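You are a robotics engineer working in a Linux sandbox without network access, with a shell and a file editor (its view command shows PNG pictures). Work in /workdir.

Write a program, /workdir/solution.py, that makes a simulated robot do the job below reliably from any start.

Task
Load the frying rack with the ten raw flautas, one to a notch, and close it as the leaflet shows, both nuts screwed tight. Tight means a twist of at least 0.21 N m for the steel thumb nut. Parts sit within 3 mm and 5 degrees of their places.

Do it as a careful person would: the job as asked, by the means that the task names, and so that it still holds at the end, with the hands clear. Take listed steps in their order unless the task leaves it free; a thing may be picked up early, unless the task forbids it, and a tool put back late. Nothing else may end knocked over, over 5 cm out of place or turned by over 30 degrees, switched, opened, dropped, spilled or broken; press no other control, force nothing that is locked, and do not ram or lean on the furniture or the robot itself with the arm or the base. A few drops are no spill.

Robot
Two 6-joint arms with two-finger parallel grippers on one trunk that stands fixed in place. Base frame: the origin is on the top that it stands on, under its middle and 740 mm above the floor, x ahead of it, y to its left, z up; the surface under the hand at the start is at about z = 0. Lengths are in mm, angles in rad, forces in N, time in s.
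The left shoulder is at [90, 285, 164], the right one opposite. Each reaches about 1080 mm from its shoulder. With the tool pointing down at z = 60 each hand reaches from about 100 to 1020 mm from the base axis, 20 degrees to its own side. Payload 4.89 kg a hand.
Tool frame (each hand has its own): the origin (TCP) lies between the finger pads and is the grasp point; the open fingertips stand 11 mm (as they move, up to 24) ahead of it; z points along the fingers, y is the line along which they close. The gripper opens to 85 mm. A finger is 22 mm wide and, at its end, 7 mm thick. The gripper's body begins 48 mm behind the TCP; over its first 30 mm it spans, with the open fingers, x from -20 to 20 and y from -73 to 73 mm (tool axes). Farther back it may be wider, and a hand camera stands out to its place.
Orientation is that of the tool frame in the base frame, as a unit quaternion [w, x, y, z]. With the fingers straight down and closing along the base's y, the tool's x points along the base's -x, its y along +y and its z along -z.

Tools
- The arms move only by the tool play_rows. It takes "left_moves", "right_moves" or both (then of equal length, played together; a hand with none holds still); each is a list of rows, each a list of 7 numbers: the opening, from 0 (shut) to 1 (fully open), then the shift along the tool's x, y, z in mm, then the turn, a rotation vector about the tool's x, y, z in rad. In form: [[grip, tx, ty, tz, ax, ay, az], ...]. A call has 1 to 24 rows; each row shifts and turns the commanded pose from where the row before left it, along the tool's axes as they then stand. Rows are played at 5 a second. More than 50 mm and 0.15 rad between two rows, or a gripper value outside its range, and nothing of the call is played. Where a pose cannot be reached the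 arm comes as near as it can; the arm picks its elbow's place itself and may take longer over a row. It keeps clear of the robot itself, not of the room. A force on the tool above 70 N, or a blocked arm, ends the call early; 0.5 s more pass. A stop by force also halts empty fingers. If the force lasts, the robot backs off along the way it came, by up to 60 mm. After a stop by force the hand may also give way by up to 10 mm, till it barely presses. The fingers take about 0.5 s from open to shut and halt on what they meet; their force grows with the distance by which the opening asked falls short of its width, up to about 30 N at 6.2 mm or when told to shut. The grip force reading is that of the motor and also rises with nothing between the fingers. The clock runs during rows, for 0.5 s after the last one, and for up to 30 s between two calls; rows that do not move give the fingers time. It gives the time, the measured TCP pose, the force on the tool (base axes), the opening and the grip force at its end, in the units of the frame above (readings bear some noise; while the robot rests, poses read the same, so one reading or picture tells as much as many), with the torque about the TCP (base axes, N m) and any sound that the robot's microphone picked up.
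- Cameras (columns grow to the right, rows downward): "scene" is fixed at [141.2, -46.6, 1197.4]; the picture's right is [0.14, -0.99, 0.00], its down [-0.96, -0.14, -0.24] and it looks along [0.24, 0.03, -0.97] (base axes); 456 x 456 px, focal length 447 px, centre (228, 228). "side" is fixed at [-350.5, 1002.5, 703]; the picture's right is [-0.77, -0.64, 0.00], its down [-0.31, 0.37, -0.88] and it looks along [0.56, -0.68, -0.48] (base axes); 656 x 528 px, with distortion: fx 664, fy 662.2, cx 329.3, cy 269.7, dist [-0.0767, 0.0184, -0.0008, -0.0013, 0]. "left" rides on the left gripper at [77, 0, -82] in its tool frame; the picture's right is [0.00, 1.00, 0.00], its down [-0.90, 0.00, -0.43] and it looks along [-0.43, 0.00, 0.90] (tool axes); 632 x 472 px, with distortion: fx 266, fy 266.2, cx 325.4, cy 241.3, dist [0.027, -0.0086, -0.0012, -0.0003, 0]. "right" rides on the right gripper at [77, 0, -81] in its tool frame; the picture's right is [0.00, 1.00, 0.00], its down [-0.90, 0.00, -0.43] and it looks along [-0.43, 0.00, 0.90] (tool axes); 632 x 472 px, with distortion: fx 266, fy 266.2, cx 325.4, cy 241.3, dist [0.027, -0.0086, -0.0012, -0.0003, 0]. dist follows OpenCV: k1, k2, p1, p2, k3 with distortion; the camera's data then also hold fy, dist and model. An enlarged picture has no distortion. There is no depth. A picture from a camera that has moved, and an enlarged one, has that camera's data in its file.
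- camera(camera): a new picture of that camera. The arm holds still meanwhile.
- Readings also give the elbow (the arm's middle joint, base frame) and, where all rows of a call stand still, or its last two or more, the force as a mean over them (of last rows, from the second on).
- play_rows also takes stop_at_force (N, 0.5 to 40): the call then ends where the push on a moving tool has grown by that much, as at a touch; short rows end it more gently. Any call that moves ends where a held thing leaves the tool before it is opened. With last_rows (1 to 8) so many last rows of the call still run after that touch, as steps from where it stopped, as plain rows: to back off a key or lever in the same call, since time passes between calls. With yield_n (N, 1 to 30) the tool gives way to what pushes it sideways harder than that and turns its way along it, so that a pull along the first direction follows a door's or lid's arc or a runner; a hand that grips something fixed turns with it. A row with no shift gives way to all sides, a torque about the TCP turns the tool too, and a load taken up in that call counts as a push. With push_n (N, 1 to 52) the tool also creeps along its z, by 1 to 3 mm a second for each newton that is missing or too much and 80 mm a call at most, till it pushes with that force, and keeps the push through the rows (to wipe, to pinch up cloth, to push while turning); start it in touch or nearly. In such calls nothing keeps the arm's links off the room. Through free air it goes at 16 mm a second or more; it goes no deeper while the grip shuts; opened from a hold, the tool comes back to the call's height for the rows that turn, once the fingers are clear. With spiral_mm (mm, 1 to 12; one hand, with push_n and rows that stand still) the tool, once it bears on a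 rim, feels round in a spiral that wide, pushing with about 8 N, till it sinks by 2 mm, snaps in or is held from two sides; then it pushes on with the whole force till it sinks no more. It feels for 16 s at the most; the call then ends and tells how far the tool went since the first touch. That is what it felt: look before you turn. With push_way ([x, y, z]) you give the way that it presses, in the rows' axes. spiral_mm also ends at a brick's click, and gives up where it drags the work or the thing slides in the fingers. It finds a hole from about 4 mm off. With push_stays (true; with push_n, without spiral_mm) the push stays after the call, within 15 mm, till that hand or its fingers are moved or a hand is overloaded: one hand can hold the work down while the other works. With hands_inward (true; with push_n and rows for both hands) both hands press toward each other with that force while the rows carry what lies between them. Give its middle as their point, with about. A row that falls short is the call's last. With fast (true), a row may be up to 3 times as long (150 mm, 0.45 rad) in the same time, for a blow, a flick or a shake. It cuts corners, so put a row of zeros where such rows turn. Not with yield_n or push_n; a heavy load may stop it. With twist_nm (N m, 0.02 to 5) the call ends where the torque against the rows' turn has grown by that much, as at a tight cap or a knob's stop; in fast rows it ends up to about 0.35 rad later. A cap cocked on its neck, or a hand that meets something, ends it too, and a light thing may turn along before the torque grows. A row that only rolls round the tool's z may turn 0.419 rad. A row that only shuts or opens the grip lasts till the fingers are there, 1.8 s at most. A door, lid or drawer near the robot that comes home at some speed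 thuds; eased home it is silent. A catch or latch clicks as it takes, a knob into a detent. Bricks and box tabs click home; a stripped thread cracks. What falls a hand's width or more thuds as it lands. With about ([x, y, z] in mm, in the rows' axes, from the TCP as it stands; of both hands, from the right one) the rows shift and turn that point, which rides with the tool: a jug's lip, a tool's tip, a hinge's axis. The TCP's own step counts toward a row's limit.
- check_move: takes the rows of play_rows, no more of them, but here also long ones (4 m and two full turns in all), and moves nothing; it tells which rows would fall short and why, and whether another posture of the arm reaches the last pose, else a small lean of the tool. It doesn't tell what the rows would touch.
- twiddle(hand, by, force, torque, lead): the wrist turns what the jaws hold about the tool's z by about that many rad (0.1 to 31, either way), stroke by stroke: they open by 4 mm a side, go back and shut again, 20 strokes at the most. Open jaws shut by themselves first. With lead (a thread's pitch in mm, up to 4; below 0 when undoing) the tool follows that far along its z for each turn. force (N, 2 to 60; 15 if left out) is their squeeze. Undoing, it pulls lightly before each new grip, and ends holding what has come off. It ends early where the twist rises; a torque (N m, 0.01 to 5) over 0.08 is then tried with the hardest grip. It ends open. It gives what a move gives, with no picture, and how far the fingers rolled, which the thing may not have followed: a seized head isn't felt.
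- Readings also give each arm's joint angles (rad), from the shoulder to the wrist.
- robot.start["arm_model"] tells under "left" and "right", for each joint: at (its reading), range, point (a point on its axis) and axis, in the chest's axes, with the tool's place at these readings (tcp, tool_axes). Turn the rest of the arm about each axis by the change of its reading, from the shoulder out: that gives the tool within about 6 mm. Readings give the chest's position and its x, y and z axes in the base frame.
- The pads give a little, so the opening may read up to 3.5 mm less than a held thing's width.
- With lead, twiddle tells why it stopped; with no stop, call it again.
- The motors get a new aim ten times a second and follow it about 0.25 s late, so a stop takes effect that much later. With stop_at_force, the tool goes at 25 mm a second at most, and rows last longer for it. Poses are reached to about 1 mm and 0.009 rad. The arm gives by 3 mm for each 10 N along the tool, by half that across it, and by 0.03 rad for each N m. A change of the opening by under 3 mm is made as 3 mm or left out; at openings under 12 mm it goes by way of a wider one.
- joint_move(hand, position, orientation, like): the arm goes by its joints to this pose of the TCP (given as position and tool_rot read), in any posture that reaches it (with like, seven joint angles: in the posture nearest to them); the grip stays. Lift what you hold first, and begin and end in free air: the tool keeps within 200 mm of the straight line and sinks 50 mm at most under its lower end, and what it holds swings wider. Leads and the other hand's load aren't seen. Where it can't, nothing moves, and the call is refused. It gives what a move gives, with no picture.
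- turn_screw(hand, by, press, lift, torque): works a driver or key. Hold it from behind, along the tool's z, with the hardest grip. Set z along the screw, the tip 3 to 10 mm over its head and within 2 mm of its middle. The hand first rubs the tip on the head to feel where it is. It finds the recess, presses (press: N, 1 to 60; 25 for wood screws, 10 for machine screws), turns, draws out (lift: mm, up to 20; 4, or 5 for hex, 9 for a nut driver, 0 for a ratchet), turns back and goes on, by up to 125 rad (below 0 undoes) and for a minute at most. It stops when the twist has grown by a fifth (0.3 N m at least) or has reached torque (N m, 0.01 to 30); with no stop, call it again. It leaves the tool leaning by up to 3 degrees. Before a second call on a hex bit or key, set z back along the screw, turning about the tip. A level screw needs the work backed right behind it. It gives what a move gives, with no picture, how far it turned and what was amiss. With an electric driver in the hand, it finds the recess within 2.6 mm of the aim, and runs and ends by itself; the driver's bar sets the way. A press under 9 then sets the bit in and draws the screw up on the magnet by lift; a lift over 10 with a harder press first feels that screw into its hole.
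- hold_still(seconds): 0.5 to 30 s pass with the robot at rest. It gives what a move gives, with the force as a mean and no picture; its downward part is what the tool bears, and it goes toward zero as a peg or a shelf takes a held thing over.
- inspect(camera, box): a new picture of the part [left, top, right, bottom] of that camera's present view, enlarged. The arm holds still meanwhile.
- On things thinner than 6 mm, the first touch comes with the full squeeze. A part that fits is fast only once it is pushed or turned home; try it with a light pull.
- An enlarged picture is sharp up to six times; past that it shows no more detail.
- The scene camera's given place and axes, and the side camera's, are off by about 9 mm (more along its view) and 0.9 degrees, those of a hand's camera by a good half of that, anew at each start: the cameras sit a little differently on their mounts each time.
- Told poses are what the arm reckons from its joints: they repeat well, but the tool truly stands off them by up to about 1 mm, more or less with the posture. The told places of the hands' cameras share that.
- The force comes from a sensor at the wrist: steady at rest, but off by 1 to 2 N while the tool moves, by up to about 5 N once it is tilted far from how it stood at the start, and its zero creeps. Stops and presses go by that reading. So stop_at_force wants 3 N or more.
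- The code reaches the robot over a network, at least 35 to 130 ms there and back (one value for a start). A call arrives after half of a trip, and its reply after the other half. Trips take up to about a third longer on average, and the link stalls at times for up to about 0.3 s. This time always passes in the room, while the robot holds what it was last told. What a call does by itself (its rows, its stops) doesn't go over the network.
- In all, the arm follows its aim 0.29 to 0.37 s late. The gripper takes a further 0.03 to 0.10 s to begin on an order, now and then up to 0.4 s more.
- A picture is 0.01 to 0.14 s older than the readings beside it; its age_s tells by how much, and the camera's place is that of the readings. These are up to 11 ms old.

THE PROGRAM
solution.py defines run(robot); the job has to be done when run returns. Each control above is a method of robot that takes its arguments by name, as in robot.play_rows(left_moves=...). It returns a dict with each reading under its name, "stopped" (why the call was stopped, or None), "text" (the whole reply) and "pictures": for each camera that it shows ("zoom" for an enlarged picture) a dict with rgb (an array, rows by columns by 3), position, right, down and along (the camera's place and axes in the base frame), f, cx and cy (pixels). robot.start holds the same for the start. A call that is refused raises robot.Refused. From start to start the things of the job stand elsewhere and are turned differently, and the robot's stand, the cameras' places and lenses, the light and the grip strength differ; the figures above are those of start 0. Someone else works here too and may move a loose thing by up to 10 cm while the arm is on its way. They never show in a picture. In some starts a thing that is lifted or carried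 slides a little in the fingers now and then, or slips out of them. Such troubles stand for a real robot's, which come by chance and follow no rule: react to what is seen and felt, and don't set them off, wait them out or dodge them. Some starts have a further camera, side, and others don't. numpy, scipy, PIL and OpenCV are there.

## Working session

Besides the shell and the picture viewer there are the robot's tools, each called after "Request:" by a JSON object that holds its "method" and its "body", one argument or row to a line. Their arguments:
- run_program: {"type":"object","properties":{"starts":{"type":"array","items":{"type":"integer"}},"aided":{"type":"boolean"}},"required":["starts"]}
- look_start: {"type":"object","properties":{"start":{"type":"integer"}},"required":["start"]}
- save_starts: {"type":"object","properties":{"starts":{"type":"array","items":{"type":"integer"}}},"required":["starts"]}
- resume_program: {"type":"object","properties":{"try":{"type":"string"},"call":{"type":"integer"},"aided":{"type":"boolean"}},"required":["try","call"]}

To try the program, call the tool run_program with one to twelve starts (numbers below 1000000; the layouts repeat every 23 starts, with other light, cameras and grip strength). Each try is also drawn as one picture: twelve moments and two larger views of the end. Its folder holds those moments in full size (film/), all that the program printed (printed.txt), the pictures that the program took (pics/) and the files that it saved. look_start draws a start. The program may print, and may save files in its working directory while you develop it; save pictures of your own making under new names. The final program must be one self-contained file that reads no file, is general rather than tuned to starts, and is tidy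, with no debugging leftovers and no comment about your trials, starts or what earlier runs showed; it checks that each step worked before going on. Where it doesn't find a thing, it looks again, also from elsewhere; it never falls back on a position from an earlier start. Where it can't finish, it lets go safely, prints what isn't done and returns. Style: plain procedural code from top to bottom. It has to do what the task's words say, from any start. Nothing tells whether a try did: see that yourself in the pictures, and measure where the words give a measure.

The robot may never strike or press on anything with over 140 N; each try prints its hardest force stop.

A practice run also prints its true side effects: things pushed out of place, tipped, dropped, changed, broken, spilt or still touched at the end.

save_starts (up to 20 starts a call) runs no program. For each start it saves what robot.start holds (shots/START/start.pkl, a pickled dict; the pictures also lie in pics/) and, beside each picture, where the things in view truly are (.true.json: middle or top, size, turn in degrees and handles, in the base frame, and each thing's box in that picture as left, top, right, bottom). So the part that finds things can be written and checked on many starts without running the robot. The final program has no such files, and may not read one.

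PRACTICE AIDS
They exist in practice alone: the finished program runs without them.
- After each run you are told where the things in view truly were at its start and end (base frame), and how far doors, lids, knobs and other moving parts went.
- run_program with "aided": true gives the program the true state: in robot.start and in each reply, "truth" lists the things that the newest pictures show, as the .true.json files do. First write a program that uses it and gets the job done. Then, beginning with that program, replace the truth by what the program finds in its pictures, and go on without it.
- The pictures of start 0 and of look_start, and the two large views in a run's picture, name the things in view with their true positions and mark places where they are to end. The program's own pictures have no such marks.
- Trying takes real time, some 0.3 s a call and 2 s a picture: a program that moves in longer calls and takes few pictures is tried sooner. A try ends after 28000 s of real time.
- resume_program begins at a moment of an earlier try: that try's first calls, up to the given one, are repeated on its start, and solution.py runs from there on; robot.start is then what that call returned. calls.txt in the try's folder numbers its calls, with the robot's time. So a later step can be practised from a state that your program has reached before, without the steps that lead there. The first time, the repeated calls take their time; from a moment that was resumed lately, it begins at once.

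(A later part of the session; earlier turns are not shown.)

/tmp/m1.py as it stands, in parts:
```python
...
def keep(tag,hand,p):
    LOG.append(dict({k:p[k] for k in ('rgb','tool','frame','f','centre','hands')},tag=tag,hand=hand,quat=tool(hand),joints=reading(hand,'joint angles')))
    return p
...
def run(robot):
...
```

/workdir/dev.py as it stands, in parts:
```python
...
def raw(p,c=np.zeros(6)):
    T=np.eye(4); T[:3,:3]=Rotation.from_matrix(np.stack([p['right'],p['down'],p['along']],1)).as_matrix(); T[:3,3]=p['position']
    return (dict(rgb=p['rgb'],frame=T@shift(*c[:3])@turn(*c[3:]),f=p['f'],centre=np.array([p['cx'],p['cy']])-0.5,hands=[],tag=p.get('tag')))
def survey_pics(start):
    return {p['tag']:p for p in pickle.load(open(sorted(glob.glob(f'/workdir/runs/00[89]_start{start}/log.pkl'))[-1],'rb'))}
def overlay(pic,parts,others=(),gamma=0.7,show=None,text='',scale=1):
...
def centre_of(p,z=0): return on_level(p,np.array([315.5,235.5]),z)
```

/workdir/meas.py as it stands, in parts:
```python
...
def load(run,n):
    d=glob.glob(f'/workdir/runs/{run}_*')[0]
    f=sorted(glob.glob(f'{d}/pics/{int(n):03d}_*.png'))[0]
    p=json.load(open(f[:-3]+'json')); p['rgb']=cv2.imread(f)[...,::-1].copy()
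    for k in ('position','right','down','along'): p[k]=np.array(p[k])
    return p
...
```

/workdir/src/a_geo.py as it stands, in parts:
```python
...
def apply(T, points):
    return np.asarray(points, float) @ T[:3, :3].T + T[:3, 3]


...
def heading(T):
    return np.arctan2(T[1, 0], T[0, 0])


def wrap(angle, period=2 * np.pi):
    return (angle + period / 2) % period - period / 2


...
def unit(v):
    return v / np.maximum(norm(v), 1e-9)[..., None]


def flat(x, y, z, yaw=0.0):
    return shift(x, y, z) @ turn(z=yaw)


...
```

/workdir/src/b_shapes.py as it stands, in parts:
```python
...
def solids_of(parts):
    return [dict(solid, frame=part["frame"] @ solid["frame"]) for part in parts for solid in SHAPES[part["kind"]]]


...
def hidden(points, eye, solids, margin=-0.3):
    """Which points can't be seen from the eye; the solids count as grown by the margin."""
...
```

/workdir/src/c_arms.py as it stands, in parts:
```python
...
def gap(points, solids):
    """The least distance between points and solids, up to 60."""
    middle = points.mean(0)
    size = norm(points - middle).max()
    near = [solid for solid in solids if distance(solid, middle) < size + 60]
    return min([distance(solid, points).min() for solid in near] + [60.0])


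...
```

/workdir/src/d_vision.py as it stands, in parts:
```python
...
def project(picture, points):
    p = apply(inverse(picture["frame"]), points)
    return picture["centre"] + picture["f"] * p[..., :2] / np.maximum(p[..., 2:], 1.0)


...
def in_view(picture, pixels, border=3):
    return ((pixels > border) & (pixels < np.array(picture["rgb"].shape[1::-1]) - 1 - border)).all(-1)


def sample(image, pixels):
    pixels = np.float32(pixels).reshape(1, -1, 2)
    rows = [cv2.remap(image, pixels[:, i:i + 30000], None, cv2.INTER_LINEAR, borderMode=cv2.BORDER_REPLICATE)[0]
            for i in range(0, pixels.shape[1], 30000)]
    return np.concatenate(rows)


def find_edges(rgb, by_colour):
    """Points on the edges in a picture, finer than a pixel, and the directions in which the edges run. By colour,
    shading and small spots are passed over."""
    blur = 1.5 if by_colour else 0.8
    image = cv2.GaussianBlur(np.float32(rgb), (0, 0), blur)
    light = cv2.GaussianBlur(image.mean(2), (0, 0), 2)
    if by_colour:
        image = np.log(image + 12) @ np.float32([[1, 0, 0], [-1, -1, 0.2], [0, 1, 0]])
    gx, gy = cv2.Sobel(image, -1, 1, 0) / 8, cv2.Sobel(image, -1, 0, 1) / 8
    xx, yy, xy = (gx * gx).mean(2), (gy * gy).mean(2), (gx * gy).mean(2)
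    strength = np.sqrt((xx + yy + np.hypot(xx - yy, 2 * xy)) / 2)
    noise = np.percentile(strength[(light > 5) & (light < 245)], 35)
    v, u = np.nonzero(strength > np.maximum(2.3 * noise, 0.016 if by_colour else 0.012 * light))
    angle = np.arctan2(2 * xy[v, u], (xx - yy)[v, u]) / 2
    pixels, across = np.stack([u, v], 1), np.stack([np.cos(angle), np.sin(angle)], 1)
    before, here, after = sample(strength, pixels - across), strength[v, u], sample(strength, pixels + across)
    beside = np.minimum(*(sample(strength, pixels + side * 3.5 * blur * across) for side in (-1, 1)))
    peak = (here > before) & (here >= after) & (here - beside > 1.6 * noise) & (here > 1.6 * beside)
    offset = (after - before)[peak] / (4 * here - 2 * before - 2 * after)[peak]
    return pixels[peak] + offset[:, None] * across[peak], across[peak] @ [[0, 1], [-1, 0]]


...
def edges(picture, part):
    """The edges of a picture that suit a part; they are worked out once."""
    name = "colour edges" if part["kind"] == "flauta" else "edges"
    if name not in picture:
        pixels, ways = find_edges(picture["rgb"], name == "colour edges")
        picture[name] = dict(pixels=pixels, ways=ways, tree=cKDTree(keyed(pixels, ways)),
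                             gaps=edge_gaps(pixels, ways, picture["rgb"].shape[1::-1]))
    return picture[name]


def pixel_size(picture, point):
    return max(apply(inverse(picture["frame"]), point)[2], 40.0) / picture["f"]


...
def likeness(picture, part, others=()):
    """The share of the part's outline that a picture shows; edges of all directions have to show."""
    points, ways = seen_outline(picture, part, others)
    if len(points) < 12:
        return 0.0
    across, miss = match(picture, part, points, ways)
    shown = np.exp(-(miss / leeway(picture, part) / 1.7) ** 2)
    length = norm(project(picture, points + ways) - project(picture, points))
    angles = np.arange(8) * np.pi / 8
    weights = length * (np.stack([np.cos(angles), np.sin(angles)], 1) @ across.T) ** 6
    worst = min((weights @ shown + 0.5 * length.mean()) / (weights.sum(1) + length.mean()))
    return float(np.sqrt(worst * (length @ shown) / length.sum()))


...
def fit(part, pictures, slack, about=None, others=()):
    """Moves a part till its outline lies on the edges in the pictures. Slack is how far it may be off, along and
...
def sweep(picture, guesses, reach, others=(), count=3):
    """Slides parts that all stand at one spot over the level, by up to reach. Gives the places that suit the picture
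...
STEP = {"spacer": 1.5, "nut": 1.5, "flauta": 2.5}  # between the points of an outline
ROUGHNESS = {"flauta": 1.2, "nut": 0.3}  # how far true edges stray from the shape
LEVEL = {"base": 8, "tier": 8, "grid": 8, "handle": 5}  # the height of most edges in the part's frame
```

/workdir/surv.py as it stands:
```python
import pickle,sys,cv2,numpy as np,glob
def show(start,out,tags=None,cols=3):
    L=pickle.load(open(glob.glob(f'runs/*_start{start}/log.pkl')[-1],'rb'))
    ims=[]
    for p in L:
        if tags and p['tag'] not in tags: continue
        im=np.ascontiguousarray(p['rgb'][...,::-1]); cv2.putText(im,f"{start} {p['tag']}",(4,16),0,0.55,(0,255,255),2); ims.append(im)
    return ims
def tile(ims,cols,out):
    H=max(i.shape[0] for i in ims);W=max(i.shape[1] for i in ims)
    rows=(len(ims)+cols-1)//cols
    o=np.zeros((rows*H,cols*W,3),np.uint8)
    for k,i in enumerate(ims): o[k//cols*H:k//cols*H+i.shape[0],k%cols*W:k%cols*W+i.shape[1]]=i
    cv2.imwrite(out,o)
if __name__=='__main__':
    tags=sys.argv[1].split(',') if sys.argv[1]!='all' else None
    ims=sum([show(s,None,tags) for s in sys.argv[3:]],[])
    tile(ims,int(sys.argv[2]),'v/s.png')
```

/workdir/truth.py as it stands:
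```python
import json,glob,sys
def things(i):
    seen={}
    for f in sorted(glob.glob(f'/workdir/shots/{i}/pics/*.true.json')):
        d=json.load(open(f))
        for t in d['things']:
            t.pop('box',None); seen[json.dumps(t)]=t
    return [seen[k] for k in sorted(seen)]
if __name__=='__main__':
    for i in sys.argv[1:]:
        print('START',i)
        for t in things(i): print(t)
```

View /workdir/v/s.png

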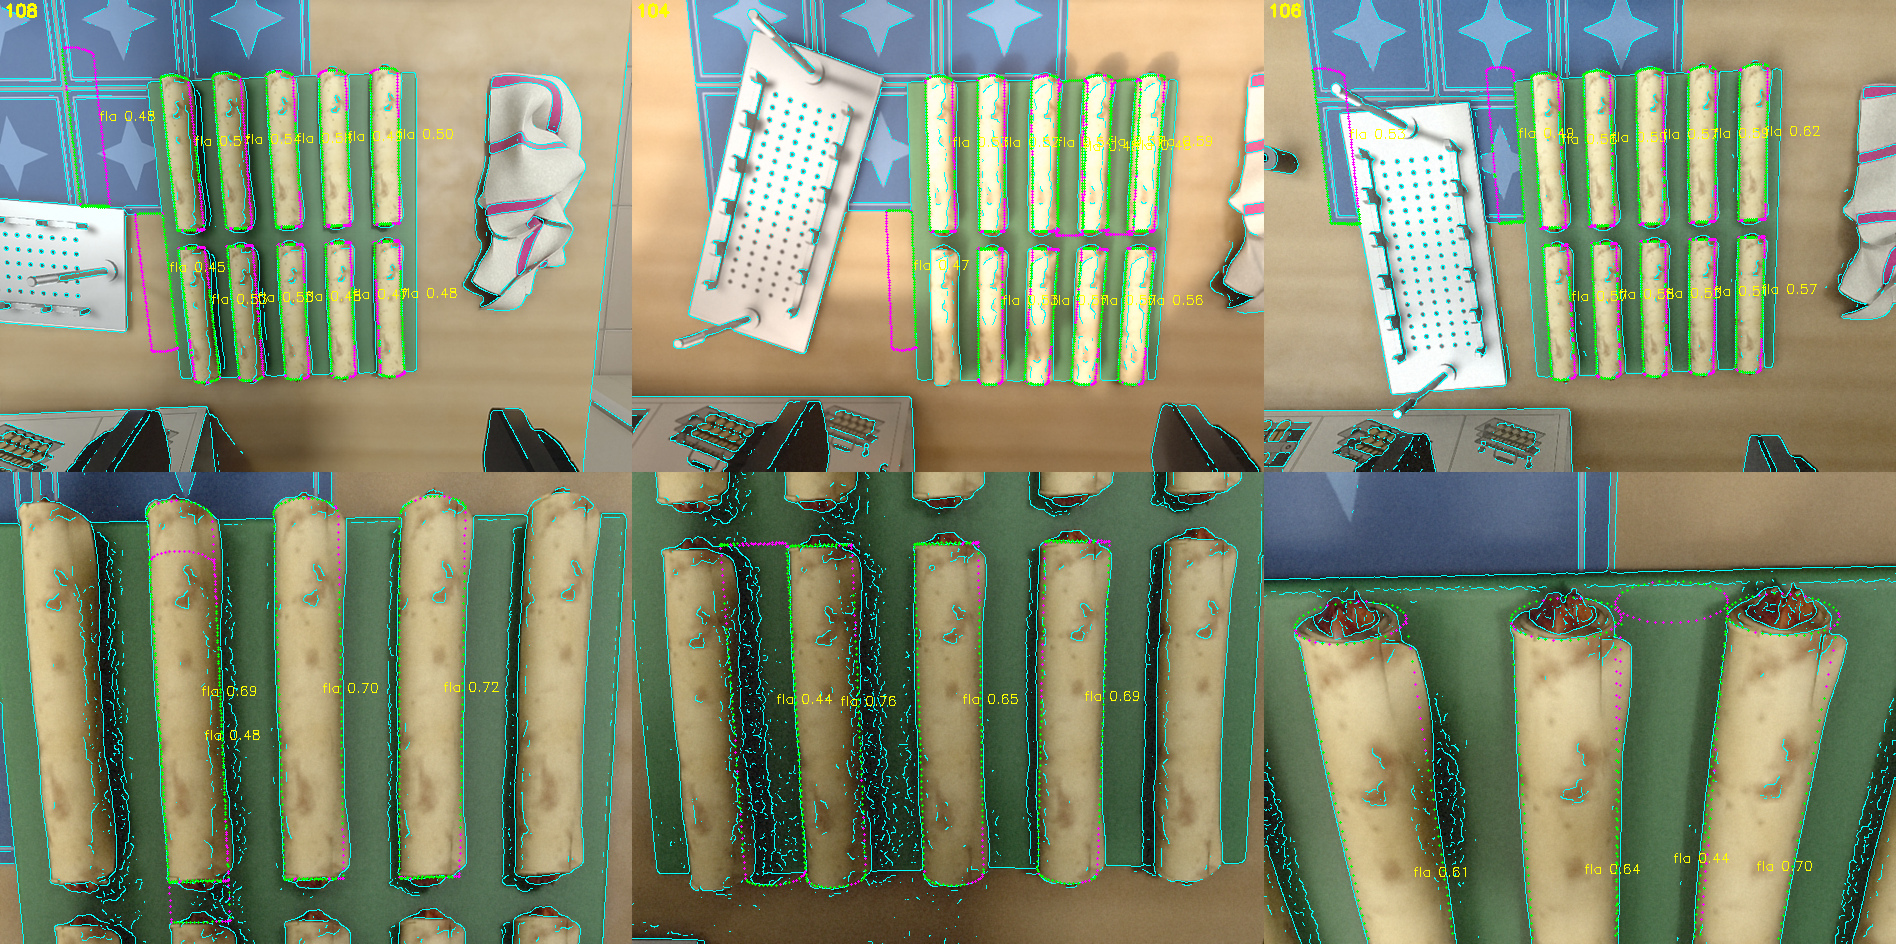

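```bash
cd /workdir; python - <<'E'
s=open('src/d_vision.py').read()
old=s[s.index('def find_edges('):s.index('    angle = np.arctan2(2 * xy')]
new='''def yellowness(rgb):
    return np.minimum(rgb[..., 0], rgb[..., 1]) - rgb[..., 2]


def find_edges(image, light, blur, contrast):
    """Points on the edges in an image, finer than a pixel, and the directions in which the edges run."""
    image, light = cv2.GaussianBlur(image, (0, 0), blur), cv2.GaussianBlur(light, (0, 0), 1.2 + blur)
    gx, gy = cv2.Sobel(image, -1, 1, 0) / 8, cv2.Sobel(image, -1, 0, 1) / 8
    xx, yy, xy = (gx * gx).mean(2), (gy * gy).mean(2), (gx * gy).mean(2)
    strength = np.sqrt((xx + yy + np.hypot(xx - yy, 2 * xy)) / 2)
    noise = np.percentile(strength[(light > 5) & (light < 245)], 35)
    v, u = np.nonzero(strength > np.maximum(2.3 * noise, contrast * light / 2.5 / np.hypot(blur, 1)))
'''
s=s.replace(old,new)
old=s[s.index('    name = "colour edges"'):s.index('        picture[name] = dict(')]
new='''    name = "dough edges" if part["kind"] == "flauta" else "edges"
    if name not in picture:
        rgb = np.float32(picture["rgb"])
        light = rgb.mean(2)
        if name == "edges":
            pixels, ways = find_edges(rgb, light, 0.8, 0.04)
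        else:
            blur = np.clip(1.1 / pixel_size(picture, part["frame"][:3, 3]), 1.0, 4.0)
            pixels, ways = find_edges(np.dstack([yellowness(rgb), 0.35 * light]), light + 40, blur, 0.07)
'''
s=s.replace(old,new)
s=s.replace('"flauta": 1.2','"flauta": 1.7')
s=s.replace('''    return float(np.sqrt(worst * (length @ shown) / length.sum()))
''','''    score = np.sqrt(worst * (length @ shown) / length.sum())
    if part["kind"] == "flauta":
        back = apply(part["frame"], [[x, 0, 0] for x in range(-60, 61, 4)])
        back = back + 12 * unit(picture["frame"][:3, 3] - back)
        back = project(picture, back[~hidden(back, picture["frame"][:3, 3], list(others) + picture["hands"])])
        colours = sample(np.float32(picture["rgb"]), back[in_view(picture, back)]) if in_view(picture, back).any() else np.zeros((1, 3))
        score *= np.mean((yellowness(colours) > 0.1 * colours[:, 0]) & (colours[:, 0] > 0.97 * colours[:, 1]))
    return float(score)
''')
open('src/d_vision.py','w').write(s)
E
cat > /tmp/t8.py <<'E'
exec(open('/workdir/dev.py').read())
from truth import things
ims=[]
for s in range(92,115):
    p=raw(survey_pics(s)['F0']); found=[]
    for x in (290,430):
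        for y in (160,300,440):
            found+=sweep(p,[dict(kind='flauta',frame=flat(x,y,19.5,a)) for a in np.arange(60)*np.pi/60],72,count=10)
    fits=sorted((fit(k,[p],[3,3,2,0,0,0.04]) for k in found),key=lambda k:-k['likeness']); keep=[]
    for f in fits:
        if all(gap(apply(f['frame'],[[-50,0,0],[0,0,0],[50,0,0]]),solids_of([k]))>6 for k in keep): keep.append(f)
    T=np.array([t['middle'] for t in things(s%23) if 'flauta' in t['name']])[:,:2]
    P=np.array([k['frame'][:2,3] for k in keep[:10]]); d,i=cKDTree(T).query(P); ok=d<20
    A=np.c_[T[i[ok]],np.ones(ok.sum())]; res=P[ok]-A@np.linalg.lstsq(A,P[ok],rcond=None)[0]
    print(s,ok.sum(),len(T),np.round([k['likeness'] for k in keep[:12]],2),'res',abs(res).max(0),'yaw sd',np.std([np.degrees(wrap(heading(k['frame']),np.pi)) for k in keep[:10]]).round(1))
    if s in (104,108,106): ims.append(overlay(p,keep[:12],text=str(s),show='flauta'))
from meas import load
for n in (51,52,55):
    q=load('004',n); p=raw(q,np.load('v/c_left.npy')[:6]); c=centre_of(p,20); found=sweep(p,[dict(kind='flauta',frame=flat(c[0],c[1],19.5,a)) for a in np.arange(60)*np.pi/60],72,count=4)
    ims.append(overlay(p,[fit(k,[p],[3,3,0.5,0,0,0.04]) for k in found],show='flauta'))
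tile(ims,3,'v/s.png')
E
python /tmp/t8.py
```

```text
Traceback (most recent call last):
  File "/tmp/t8.py", line 12, in <module>
    T=np.array([t['middle'] for t in things(s%23) if 'flauta' in t['name']])[:,:2]
                ~^^^^^^^^^^
KeyError: 'middle'
```

View /workdir/v/s.png

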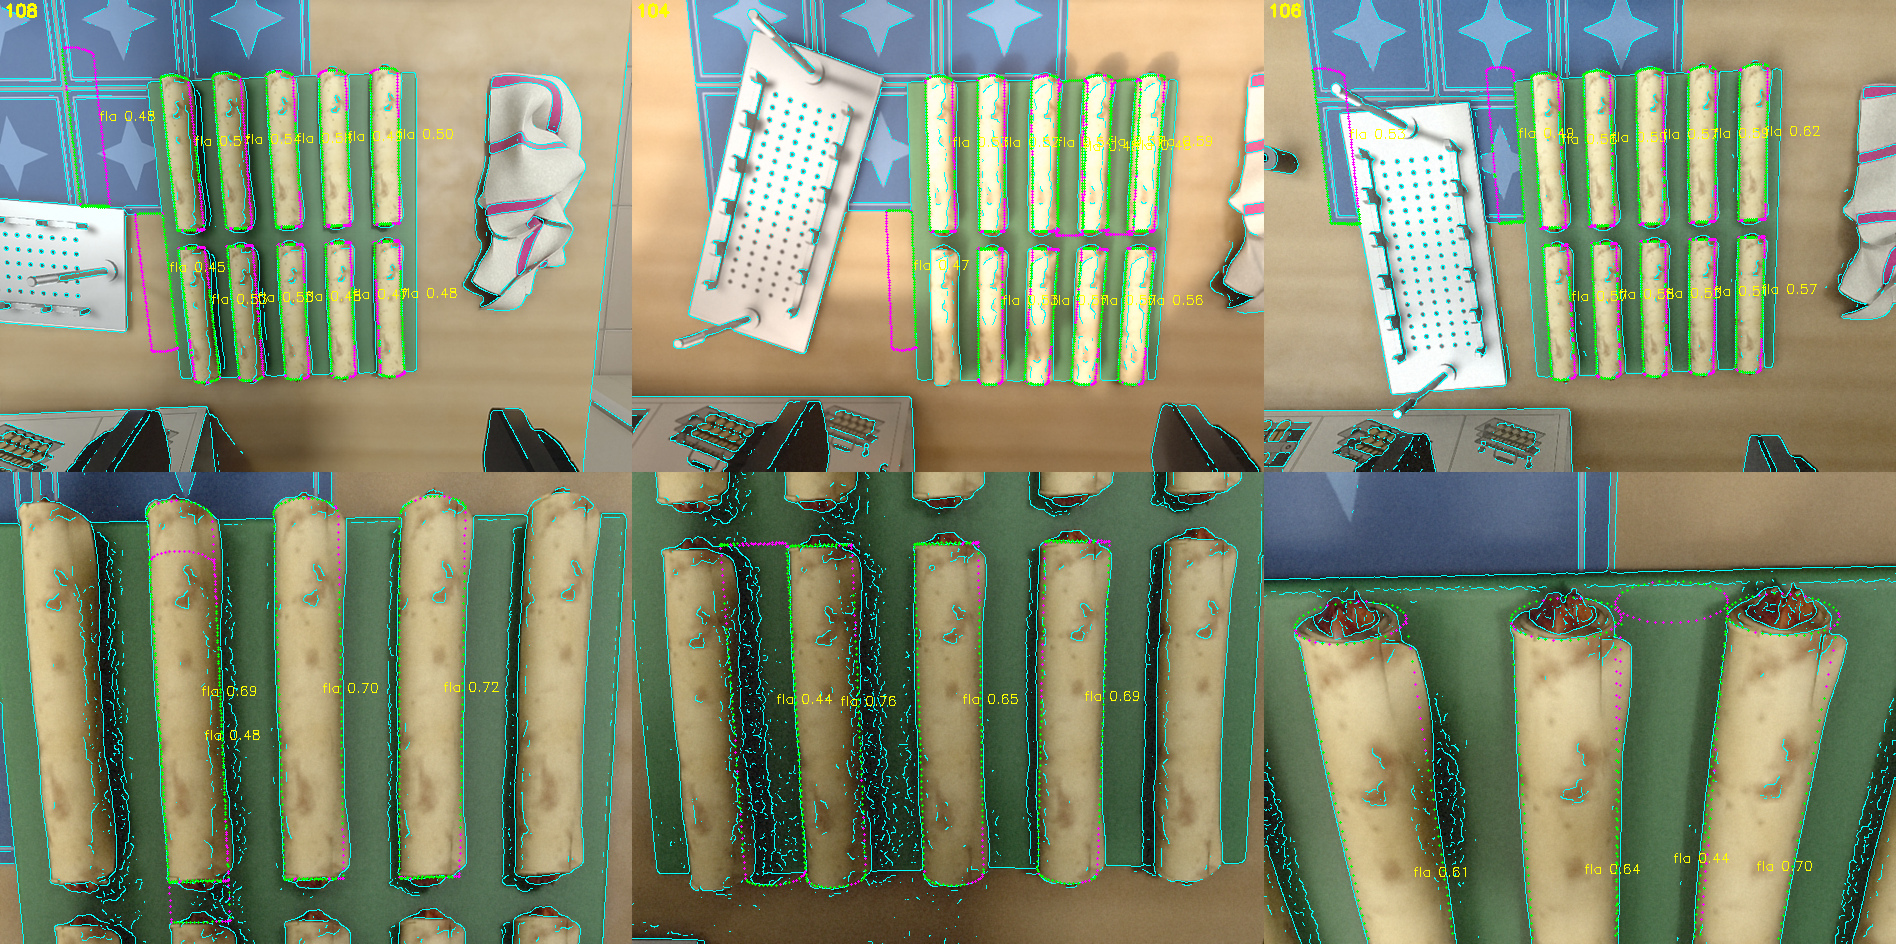

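```bash
cd /workdir; python truth.py 0 | sed -n '2,3p;8p' | cut -c1-250; python - <<'E'
from truth import things
k=[k for k in things(0)[0] if 'mid' in k or 'cent' in k][0]
s=open('/tmp/t8.py').read().replace("t['middle']",f"t['{k}']"); open('/tmp/t8.py','w').write(s)
E
python /tmp/t8.py
```

```text
{'name': 'dark spacer', 'centre': [184.0, -269.0, 15.0], 'size': [22.0, 22.0, 30.0], 'yaw': -94.0, 'tilt': 0, 'foot_top_z': [0.0, 30.0]}
{'name': 'dark spacer', 'centre': [186.0, -356.0, 10.0], 'size': [22.0, 22.0, 30.0], 'yaw': -92.0, 'tilt': 90, 'foot_top_z': [-4.0, 25.0]}
{'name': 'raw flauta', 'centre': [276.0, 389.0, 20.0], 'size': [24.0, 23.0, 132.0], 'yaw': -89.0, 'tilt': 90, 'foot_top_z': [8.0, 31.0]}
92 10 10 [0.86 0.85 0.84 0.84 0.83 0.83 0.82 0.78 0.77 0.76 0.47 0.  ] res [0.22 0.36] yaw sd 0.1
93 10 10 [0.86 0.85 0.81 0.8  0.78 0.77 0.76 0.76 0.74 0.73 0.46 0.  ] res [0.55 0.49] yaw sd 0.2
94 10 10 [0.83 0.83 0.82 0.8  0.78 0.78 0.77 0.76 0.76 0.74 0.58 0.08] res [0.45 0.1 ] yaw sd 0.2
95 10 10 [0.88 0.86 0.86 0.84 0.84 0.82 0.82 0.8  0.78 0.78 0.5  0.09] res [0.48 0.2 ] yaw sd 0.1
96 10 10 [0.88 0.86 0.86 0.83 0.83 0.81 0.81 0.8  0.78 0.77 0.49 0.09] res [0.4  0.15] yaw sd 0.1
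97 10 10 [0.84 0.8  0.79 0.79 0.79 0.78 0.78 0.77 0.76 0.76 0.48 0.37] res [0.19 0.32] yaw sd 0.2
98 10 10 [0.86 0.85 0.84 0.79 0.79 0.78 0.78 0.77 0.77 0.76 0.48 0.26] res [0.43 0.1 ] yaw sd 0.2
99 10 10 [0.87 0.87 0.82 0.81 0.8  0.8  0.8  0.79 0.79 0.76 0.47 0.45] res [0.48 0.15] yaw sd 0.1
100 10 10 [0.84 0.84 0.83 0.83 0.83 0.81 0.78 0.77 0.77 0.77 0.47 0.19] res [0.51 0.18] yaw sd 0.1
101 8 10 [0.84 0.84 0.84 0.84 0.84 0.82 0.79 0.73 0.39 0.28 0.23 0.08] res [0.47 0.5 ] yaw sd 0.1
102 10 10 [0.86 0.86 0.85 0.83 0.82 0.78 0.78 0.77 0.77 0.77 0.47 0.17] res [0.12 0.12] yaw sd 0.1
103 10 10 [0.84 0.82 0.82 0.81 0.79 0.77 0.77 0.75 0.75 0.71 0.46 0.02] res [0.43 0.61] yaw sd 0.1
104 10 10 [0.86 0.85 0.84 0.84 0.83 0.82 0.82 0.81 0.81 0.79 0.48 0.41] res [0.49 0.37] yaw sd 0.3
105 10 10 [0.84 0.83 0.83 0.81 0.81 0.8  0.79 0.79 0.77 0.73 0.46 0.38] res [0.68 0.68] yaw sd 0.2
106 10 10 [0.86 0.84 0.82 0.82 0.81 0.81 0.81 0.8  0.77 0.74 0.5  0.  ] res [0.8  0.18] yaw sd 0.1
107 10 10 [0.76 0.74 0.73 0.72 0.72 0.72 0.72 0.72 0.72 0.71 0.48 0.37] res [0.68 0.35] yaw sd 0.1
108 10 10 [0.89 0.87 0.87 0.86 0.86 0.82 0.82 0.79 0.79 0.78 0.45 0.27] res [0.64 0.27] yaw sd 0.1
109 10 10 [0.78 0.77 0.75 0.75 0.74 0.74 0.72 0.72 0.72 0.7  0.48 0.44] res [0.9  0.31] yaw sd 0.2
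110 10 10 [0.87 0.87 0.86 0.82 0.82 0.8  0.79 0.78 0.77 0.73 0.49 0.03] res [0.45 0.14] yaw sd 0.2
111 10 10 [0.87 0.86 0.85 0.81 0.79 0.79 0.78 0.78 0.77 0.75 0.49 0.04] res [0.17 0.2 ] yaw sd 0.1
112 10 10 [0.74 0.71 0.71 0.69 0.68 0.68 0.68 0.66 0.65 0.6  0.48 0.37] res [4.44 0.18] yaw sd 0.1
113 10 10 [0.84 0.8  0.78 0.75 0.75 0.73 0.72 0.71 0.71 0.69 0.46 0.  ] res [0.35 0.47] yaw sd 0.1
114 10 10 [0.87 0.87 0.83 0.83 0.82 0.81 0.81 0.8  0.79 0.78 0.48 0.08] res [0.15 0.17] yaw sd 0.1
```

```bash
cd /workdir && ls -la . src && cat build.py && cat src/a_geo.py src/b_shapes.py
```

```text
.:
total 104
drwxr-xr-x  8 agent agent  4096 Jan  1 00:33 .
drwxr-xr-x 22 root  root   4096 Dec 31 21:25 ..
-rw-r--r--  1 agent agent  1028 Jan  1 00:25 bird.py
-rw-r--r--  1 agent agent   369 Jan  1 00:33 build.py
-rw-r--r--  1 agent agent  2340 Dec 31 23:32 cal1.py
-rw-r--r--  1 agent agent  2225 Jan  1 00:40 dev.py
-rw-r--r--  1 agent agent  1252 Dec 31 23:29 meas.py
-rw-r--r--  1 agent agent   802 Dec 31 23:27 mont.py
-rw-r--r--  1 agent agent   382 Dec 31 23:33 ortho.py
drwxr-xr-x  2 agent agent  4096 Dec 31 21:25 pics
drwxr-xr-x 34 agent agent  4096 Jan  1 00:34 runs
drwxr-xr-x 28 agent agent  4096 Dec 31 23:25 shots
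-rw-r--r--  1 agent agent 28995 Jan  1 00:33 solution.py
drwxr-xr-x  2 agent agent  4096 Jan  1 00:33 src
drwxr-xr-x  3 agent agent  4096 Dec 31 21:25 start0
-rw-r--r--  1 agent agent   854 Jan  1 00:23 surv.py
-rw-r--r--  1 agent agent   389 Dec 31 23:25 truth.py
drwxr-xr-x  2 agent agent  4096 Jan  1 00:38 v
-rw-r--r--  1 agent agent  2065 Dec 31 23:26 xlib.py

src:
total 44
drwxr-xr-x 2 agent agent  4096 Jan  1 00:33 .
drwxr-xr-x 8 agent agent  4096 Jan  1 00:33 ..
-rw-r--r-- 1 agent agent  1904 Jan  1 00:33 a_geo.py
-rw-r--r-- 1 agent agent  6629 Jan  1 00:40 b_shapes.py
-rw-r--r-- 1 agent agent  6489 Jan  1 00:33 c_arms.py
-rw-r--r-- 1 agent agent 13124 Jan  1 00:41 d_vision.py
"""build.py [main]  -> solution.py; with a main file also the dev hooks"""
import glob,sys
parts=[open(f).read().strip('\n') for f in sorted(glob.glob('/workdir/src/[a-y]_*.py'))]
for extra in sys.argv[1:]: parts.append(open(extra).read().strip('\n'))
open('/workdir/solution.py','w').write('\n\n\n'.join(parts)+'\n')
print(sum(p.count('\n')+3 for p in parts),'lines')
"""Loads the frying rack with ten flautas and closes it in the leaflet's order.

Lengths are in mm and angles in rad. A frame is a 4 x 4 matrix, in the base frame unless its name says otherwise.
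"""
import functools
import itertools

import cv2
import numpy as np
from scipy import ndimage
from scipy.optimize import least_squares
from scipy.spatial import cKDTree
from scipy.spatial.transform import Rotation

S = {}  # all that is known about the robot and the things on the table


class GiveUp(Exception):
    """The job can't go on; the message tells why."""


# ---------------------------------------------------------------- frames

def shift(x=0.0, y=0.0, z=0.0):
    T = np.eye(4)
    T[:3, 3] = x, y, z
    return T


def turn(x=0.0, y=0.0, z=0.0):
    T = np.eye(4)
    T[:3, :3] = Rotation.from_rotvec([x, y, z]).as_matrix()
    return T


def inverse(T):
    return np.linalg.inv(T)


def apply(T, points):
    return np.asarray(points, float) @ T[:3, :3].T + T[:3, 3]


def rotvec(T):
    return Rotation.from_matrix(T[:3, :3]).as_rotvec()


def heading(T):
    return np.arctan2(T[1, 0], T[0, 0])


def wrap(angle, period=2 * np.pi):
    return (angle + period / 2) % period - period / 2


def norm(v):
    return np.linalg.norm(v, axis=-1)


def unit(v):
    return v / np.maximum(norm(v), 1e-9)[..., None]


def flat(x, y, z, yaw=0.0):
    return shift(x, y, z) @ turn(z=yaw)


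DOWN = turn(y=np.pi)


def pointing(position, yaw, pitch=0.0):
    """A tool frame with the fingers down. At yaw 0 the camera is on the robot's side; pitch raises the camera."""
    return flat(*position, yaw) @ DOWN @ turn(y=pitch)


def lean_and_yaw(T):
    """Splits a tool's orientation into a yaw and the lean (a rotation vector) that follows it."""
    axis = np.cross([0, 0, -1.0], T[:3, 2])
    lean = unit(axis) * np.arctan2(norm(axis), -T[2, 2])
    return lean, heading(turn(*-lean) @ T @ DOWN)


# ---------------------------------------------------------------- shapes
# A shape is a list of solids. A part is a dict with its kind (the name of its shape) and its frame.

def box(x0, x1, y0, y1, z0, z1, seen=True):
    """A block; seen tells whether its edges are looked for in pictures."""
    low, high = np.array([x0, y0, z0], float), np.array([x1, y1, z1], float)
    return dict(frame=shift(*(low + high) / 2), half=abs(high - low) / 2, round=False, seen=seen, holes=[])


def rod(frame, radius, z0, z1, bore=0.0, seen=True):
    """A round bar along the z of a frame, with the radius of its bore."""
    return dict(frame=frame @ shift(z=(z0 + z1) / 2), half=np.array([radius, radius, abs(z1 - z0) / 2]),
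                round=True, seen=seen, holes=[(0, 0, bore)] if bore else [])


def drilled(solid, holes):
    x0, y0 = solid["frame"][:2, 3]
    return dict(solid, holes=[(x - x0, y - y0, radius) for x, y, radius in holes])


def teeth(z0, z1):
    spans = [(x - 8, x + 8) for x in (-60.75, -20.25, 20.25, 60.75)] + [(-109, -93.25), (93.25, 109)]
    return [box(x0, x1, y - 3, y + 3, z0, z1, seen=False) for x0, x1 in spans for y in (-RAIL, RAIL)]


def plate_frame():
    ends = [drilled(box(s * 108, s * 136, -45, 45, 0, 8), [(s * POST, 0, 5)]) for s in (-1, 1)]
    return ends + [box(-110, 110, y - w, y + w, 0, 8) for y, w in ((-RAIL, 3), (0, 7), (RAIL, 3))]


POST, POST_TOP, RAIL = 122.0, 117.0, 42.0
NOTCHES = (-81.0, -40.5, 0.0, 40.5, 81.0)
DOTS = np.array([(11.5 * i, 14.0 * j, 8.0) for i in range(-8, 9) for j in range(-2, 3)])
ALONG_X, ALONG_Y = turn(y=np.pi / 2), turn(x=np.pi / 2)
SHAPES = {
    "base": [drilled(box(-138, 138, -60, 60, 0, 8), [(x, y, 2.25) for x, y, _ in DOTS])]
    + [box(-101, 101, y - 3, y + 3, 8, 13, seen=False) for y in (-RAIL, RAIL)] + teeth(13, 27)
    + [rod(shift(x), 11, 8, 13.5) for x in (-POST, POST)]
    + [rod(shift(x), 4, 13.5, POST_TOP) for x in (-POST, POST)],
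    "tier": plate_frame() + teeth(8, 21),
    "grid": plate_frame() + [rod(shift(20.7 * i, 0, 4) @ ALONG_Y, 1.5, -40, 40) for i in range(-4, 5)],
    "handle": [drilled(box(-136, 136, -12.5, 12.5, 0, 5), [(-POST, 0, 5), (POST, 0, 5)]),
               rod(shift(z=77) @ ALONG_X, 9.75, -40.5, 40.5), rod(shift(z=77) @ ALONG_X, 3, -55, 55, seen=False)]
    + [rod(shift(x), 3, 5, 77, seen=False) for x in (-55, 55)],
    "tray": [box(-145, 145, -149, 149, 0, 8)],
    "board": [box(-143.5, 143.5, -124, 124, 0, 8)],
    "spacer": [rod(np.eye(4), 11, -15, 15, bore=4.5)],
    "nut": [rod(np.eye(4), 13.75, -6, 6, bore=4.3), rod(np.eye(4), 9, -14, -6, bore=4.3)],
    "flauta": [rod(ALONG_X, 12, -66, 66)],
}


def solids_of(parts):
    return [dict(solid, frame=part["frame"] @ solid["frame"]) for part in parts for solid in SHAPES[part["kind"]]]


def within(solid, points):
    """Points in the solid's own frame."""
    return (points - solid["frame"][:3, 3]) @ solid["frame"][:3, :3]


def distance(solid, points):
    """How far the points lie outside a solid; below 0 inside it."""
    p = abs(within(solid, points))
    if solid["round"]:
        d = np.stack([np.hypot(p[..., 0], p[..., 1]), p[..., 2]], -1) - solid["half"][1:]
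    else:
        d = p - solid["half"]
    return norm(np.maximum(d, 0)) + np.minimum(d.max(-1), 0)


def hidden(points, eye, solids, margin=-0.3):
    """Which points can't be seen from the eye; the solids count as grown by the margin."""
    out = np.zeros(len(points), bool)
    for solid in solids:
        start, half = within(solid, eye), solid["half"] + margin
        way = within(solid, points) - start + 1e-9
        a, b = (-half - start) / way, (half - start) / way
        enter, leave = np.minimum(a, b).max(1), np.maximum(a, b).min(1)
        if solid["round"]:
            square = (way[:, :2] ** 2).sum(1)
            nearest = -way[:, :2] @ start[:2] / square
            depth = np.sqrt(np.maximum(nearest ** 2 + (half[0] ** 2 - start[:2] @ start[:2]) / square, 0))
            enter, leave = np.maximum(enter, nearest - depth), np.minimum(leave, nearest + depth)
        out |= (enter < leave) & (enter < 1) & (leave > 0)
    return out


def line(a, b, step):
    n = max(int(norm(b - a) / step), 1)
    return a + (np.arange(n)[:, None] + 0.5) / n * (b - a), np.tile(unit(b - a), (n, 1))


def circle(centre, radius, step):
    n = max(int(2 * np.pi * radius / step), 6)
    angle = np.arange(n) * 2 * np.pi / n
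    cos, sin, zero = np.cos(angle), np.sin(angle), np.zeros(n)
    return centre + radius * np.stack([cos, sin, zero], 1), np.stack([-sin, cos, zero], 1)


def solid_edges(solid, eye, step):
    """The edges of one solid that face the eye, as pairs of points and their directions, in the solid's frame."""
    eye, half, edges = within(solid, eye), solid["half"], []
    for side in (-1, 1):
        face_shows = side * eye[2] > half[2]
        if face_shows:
            edges += [circle([x, y, side * half[2]], r, step / 2) for x, y, r in solid["holes"]]
        if solid["round"]:
            points, ways = circle([0, 0, side * half[2]], half[0], step * 0.7)
            shows = face_shows | (points[:, :2] @ eye[:2] > half[0] ** 2)
            edges.append((points[shows], ways[shows]))
            if norm(eye[:2]) > half[0] + 0.3 * abs(eye[2]):
                angle = np.arctan2(eye[1], eye[0]) + side * np.arccos(half[0] / norm(eye[:2]))
                middle = half[0] * np.array([np.cos(angle), np.sin(angle), 0])
                edges.append(line(middle - [0, 0, half[2]], middle + [0, 0, half[2]], step))
    if not solid["round"]:
        for axis, signs in itertools.product(range(3), itertools.product((-1, 1), repeat=2)):
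            corner = np.insert(signs, axis, 0)
            if (corner * eye > half).any() and half[axis] > 5:
                reach = np.eye(3)[axis] * half
                edges.append(line(corner * half - reach, corner * half + reach, step))
    return edges


def outline(part, eye, step, others=()):
    """Points on the edges of a part that show from the eye, and the edges' directions there."""
    solids, points, ways = solids_of([part]), [], []
    for solid in solids:
        if solid["seen"]:
            p, w = map(np.concatenate, zip(*solid_edges(solid, eye, step)))
            p = apply(solid["frame"], p)
            free = np.all([distance(other, p) > 0.3 for other in solids if other is not solid] + [p[:, 2] > -99], 0)
            points.append(p[free])
            ways.append(w[free] @ solid["frame"][:3, :3].T)
    points, ways = np.concatenate(points), np.concatenate(ways)
    shows = ~hidden(points, eye, solids + list(others))
    return points[shows], ways[shows]
```

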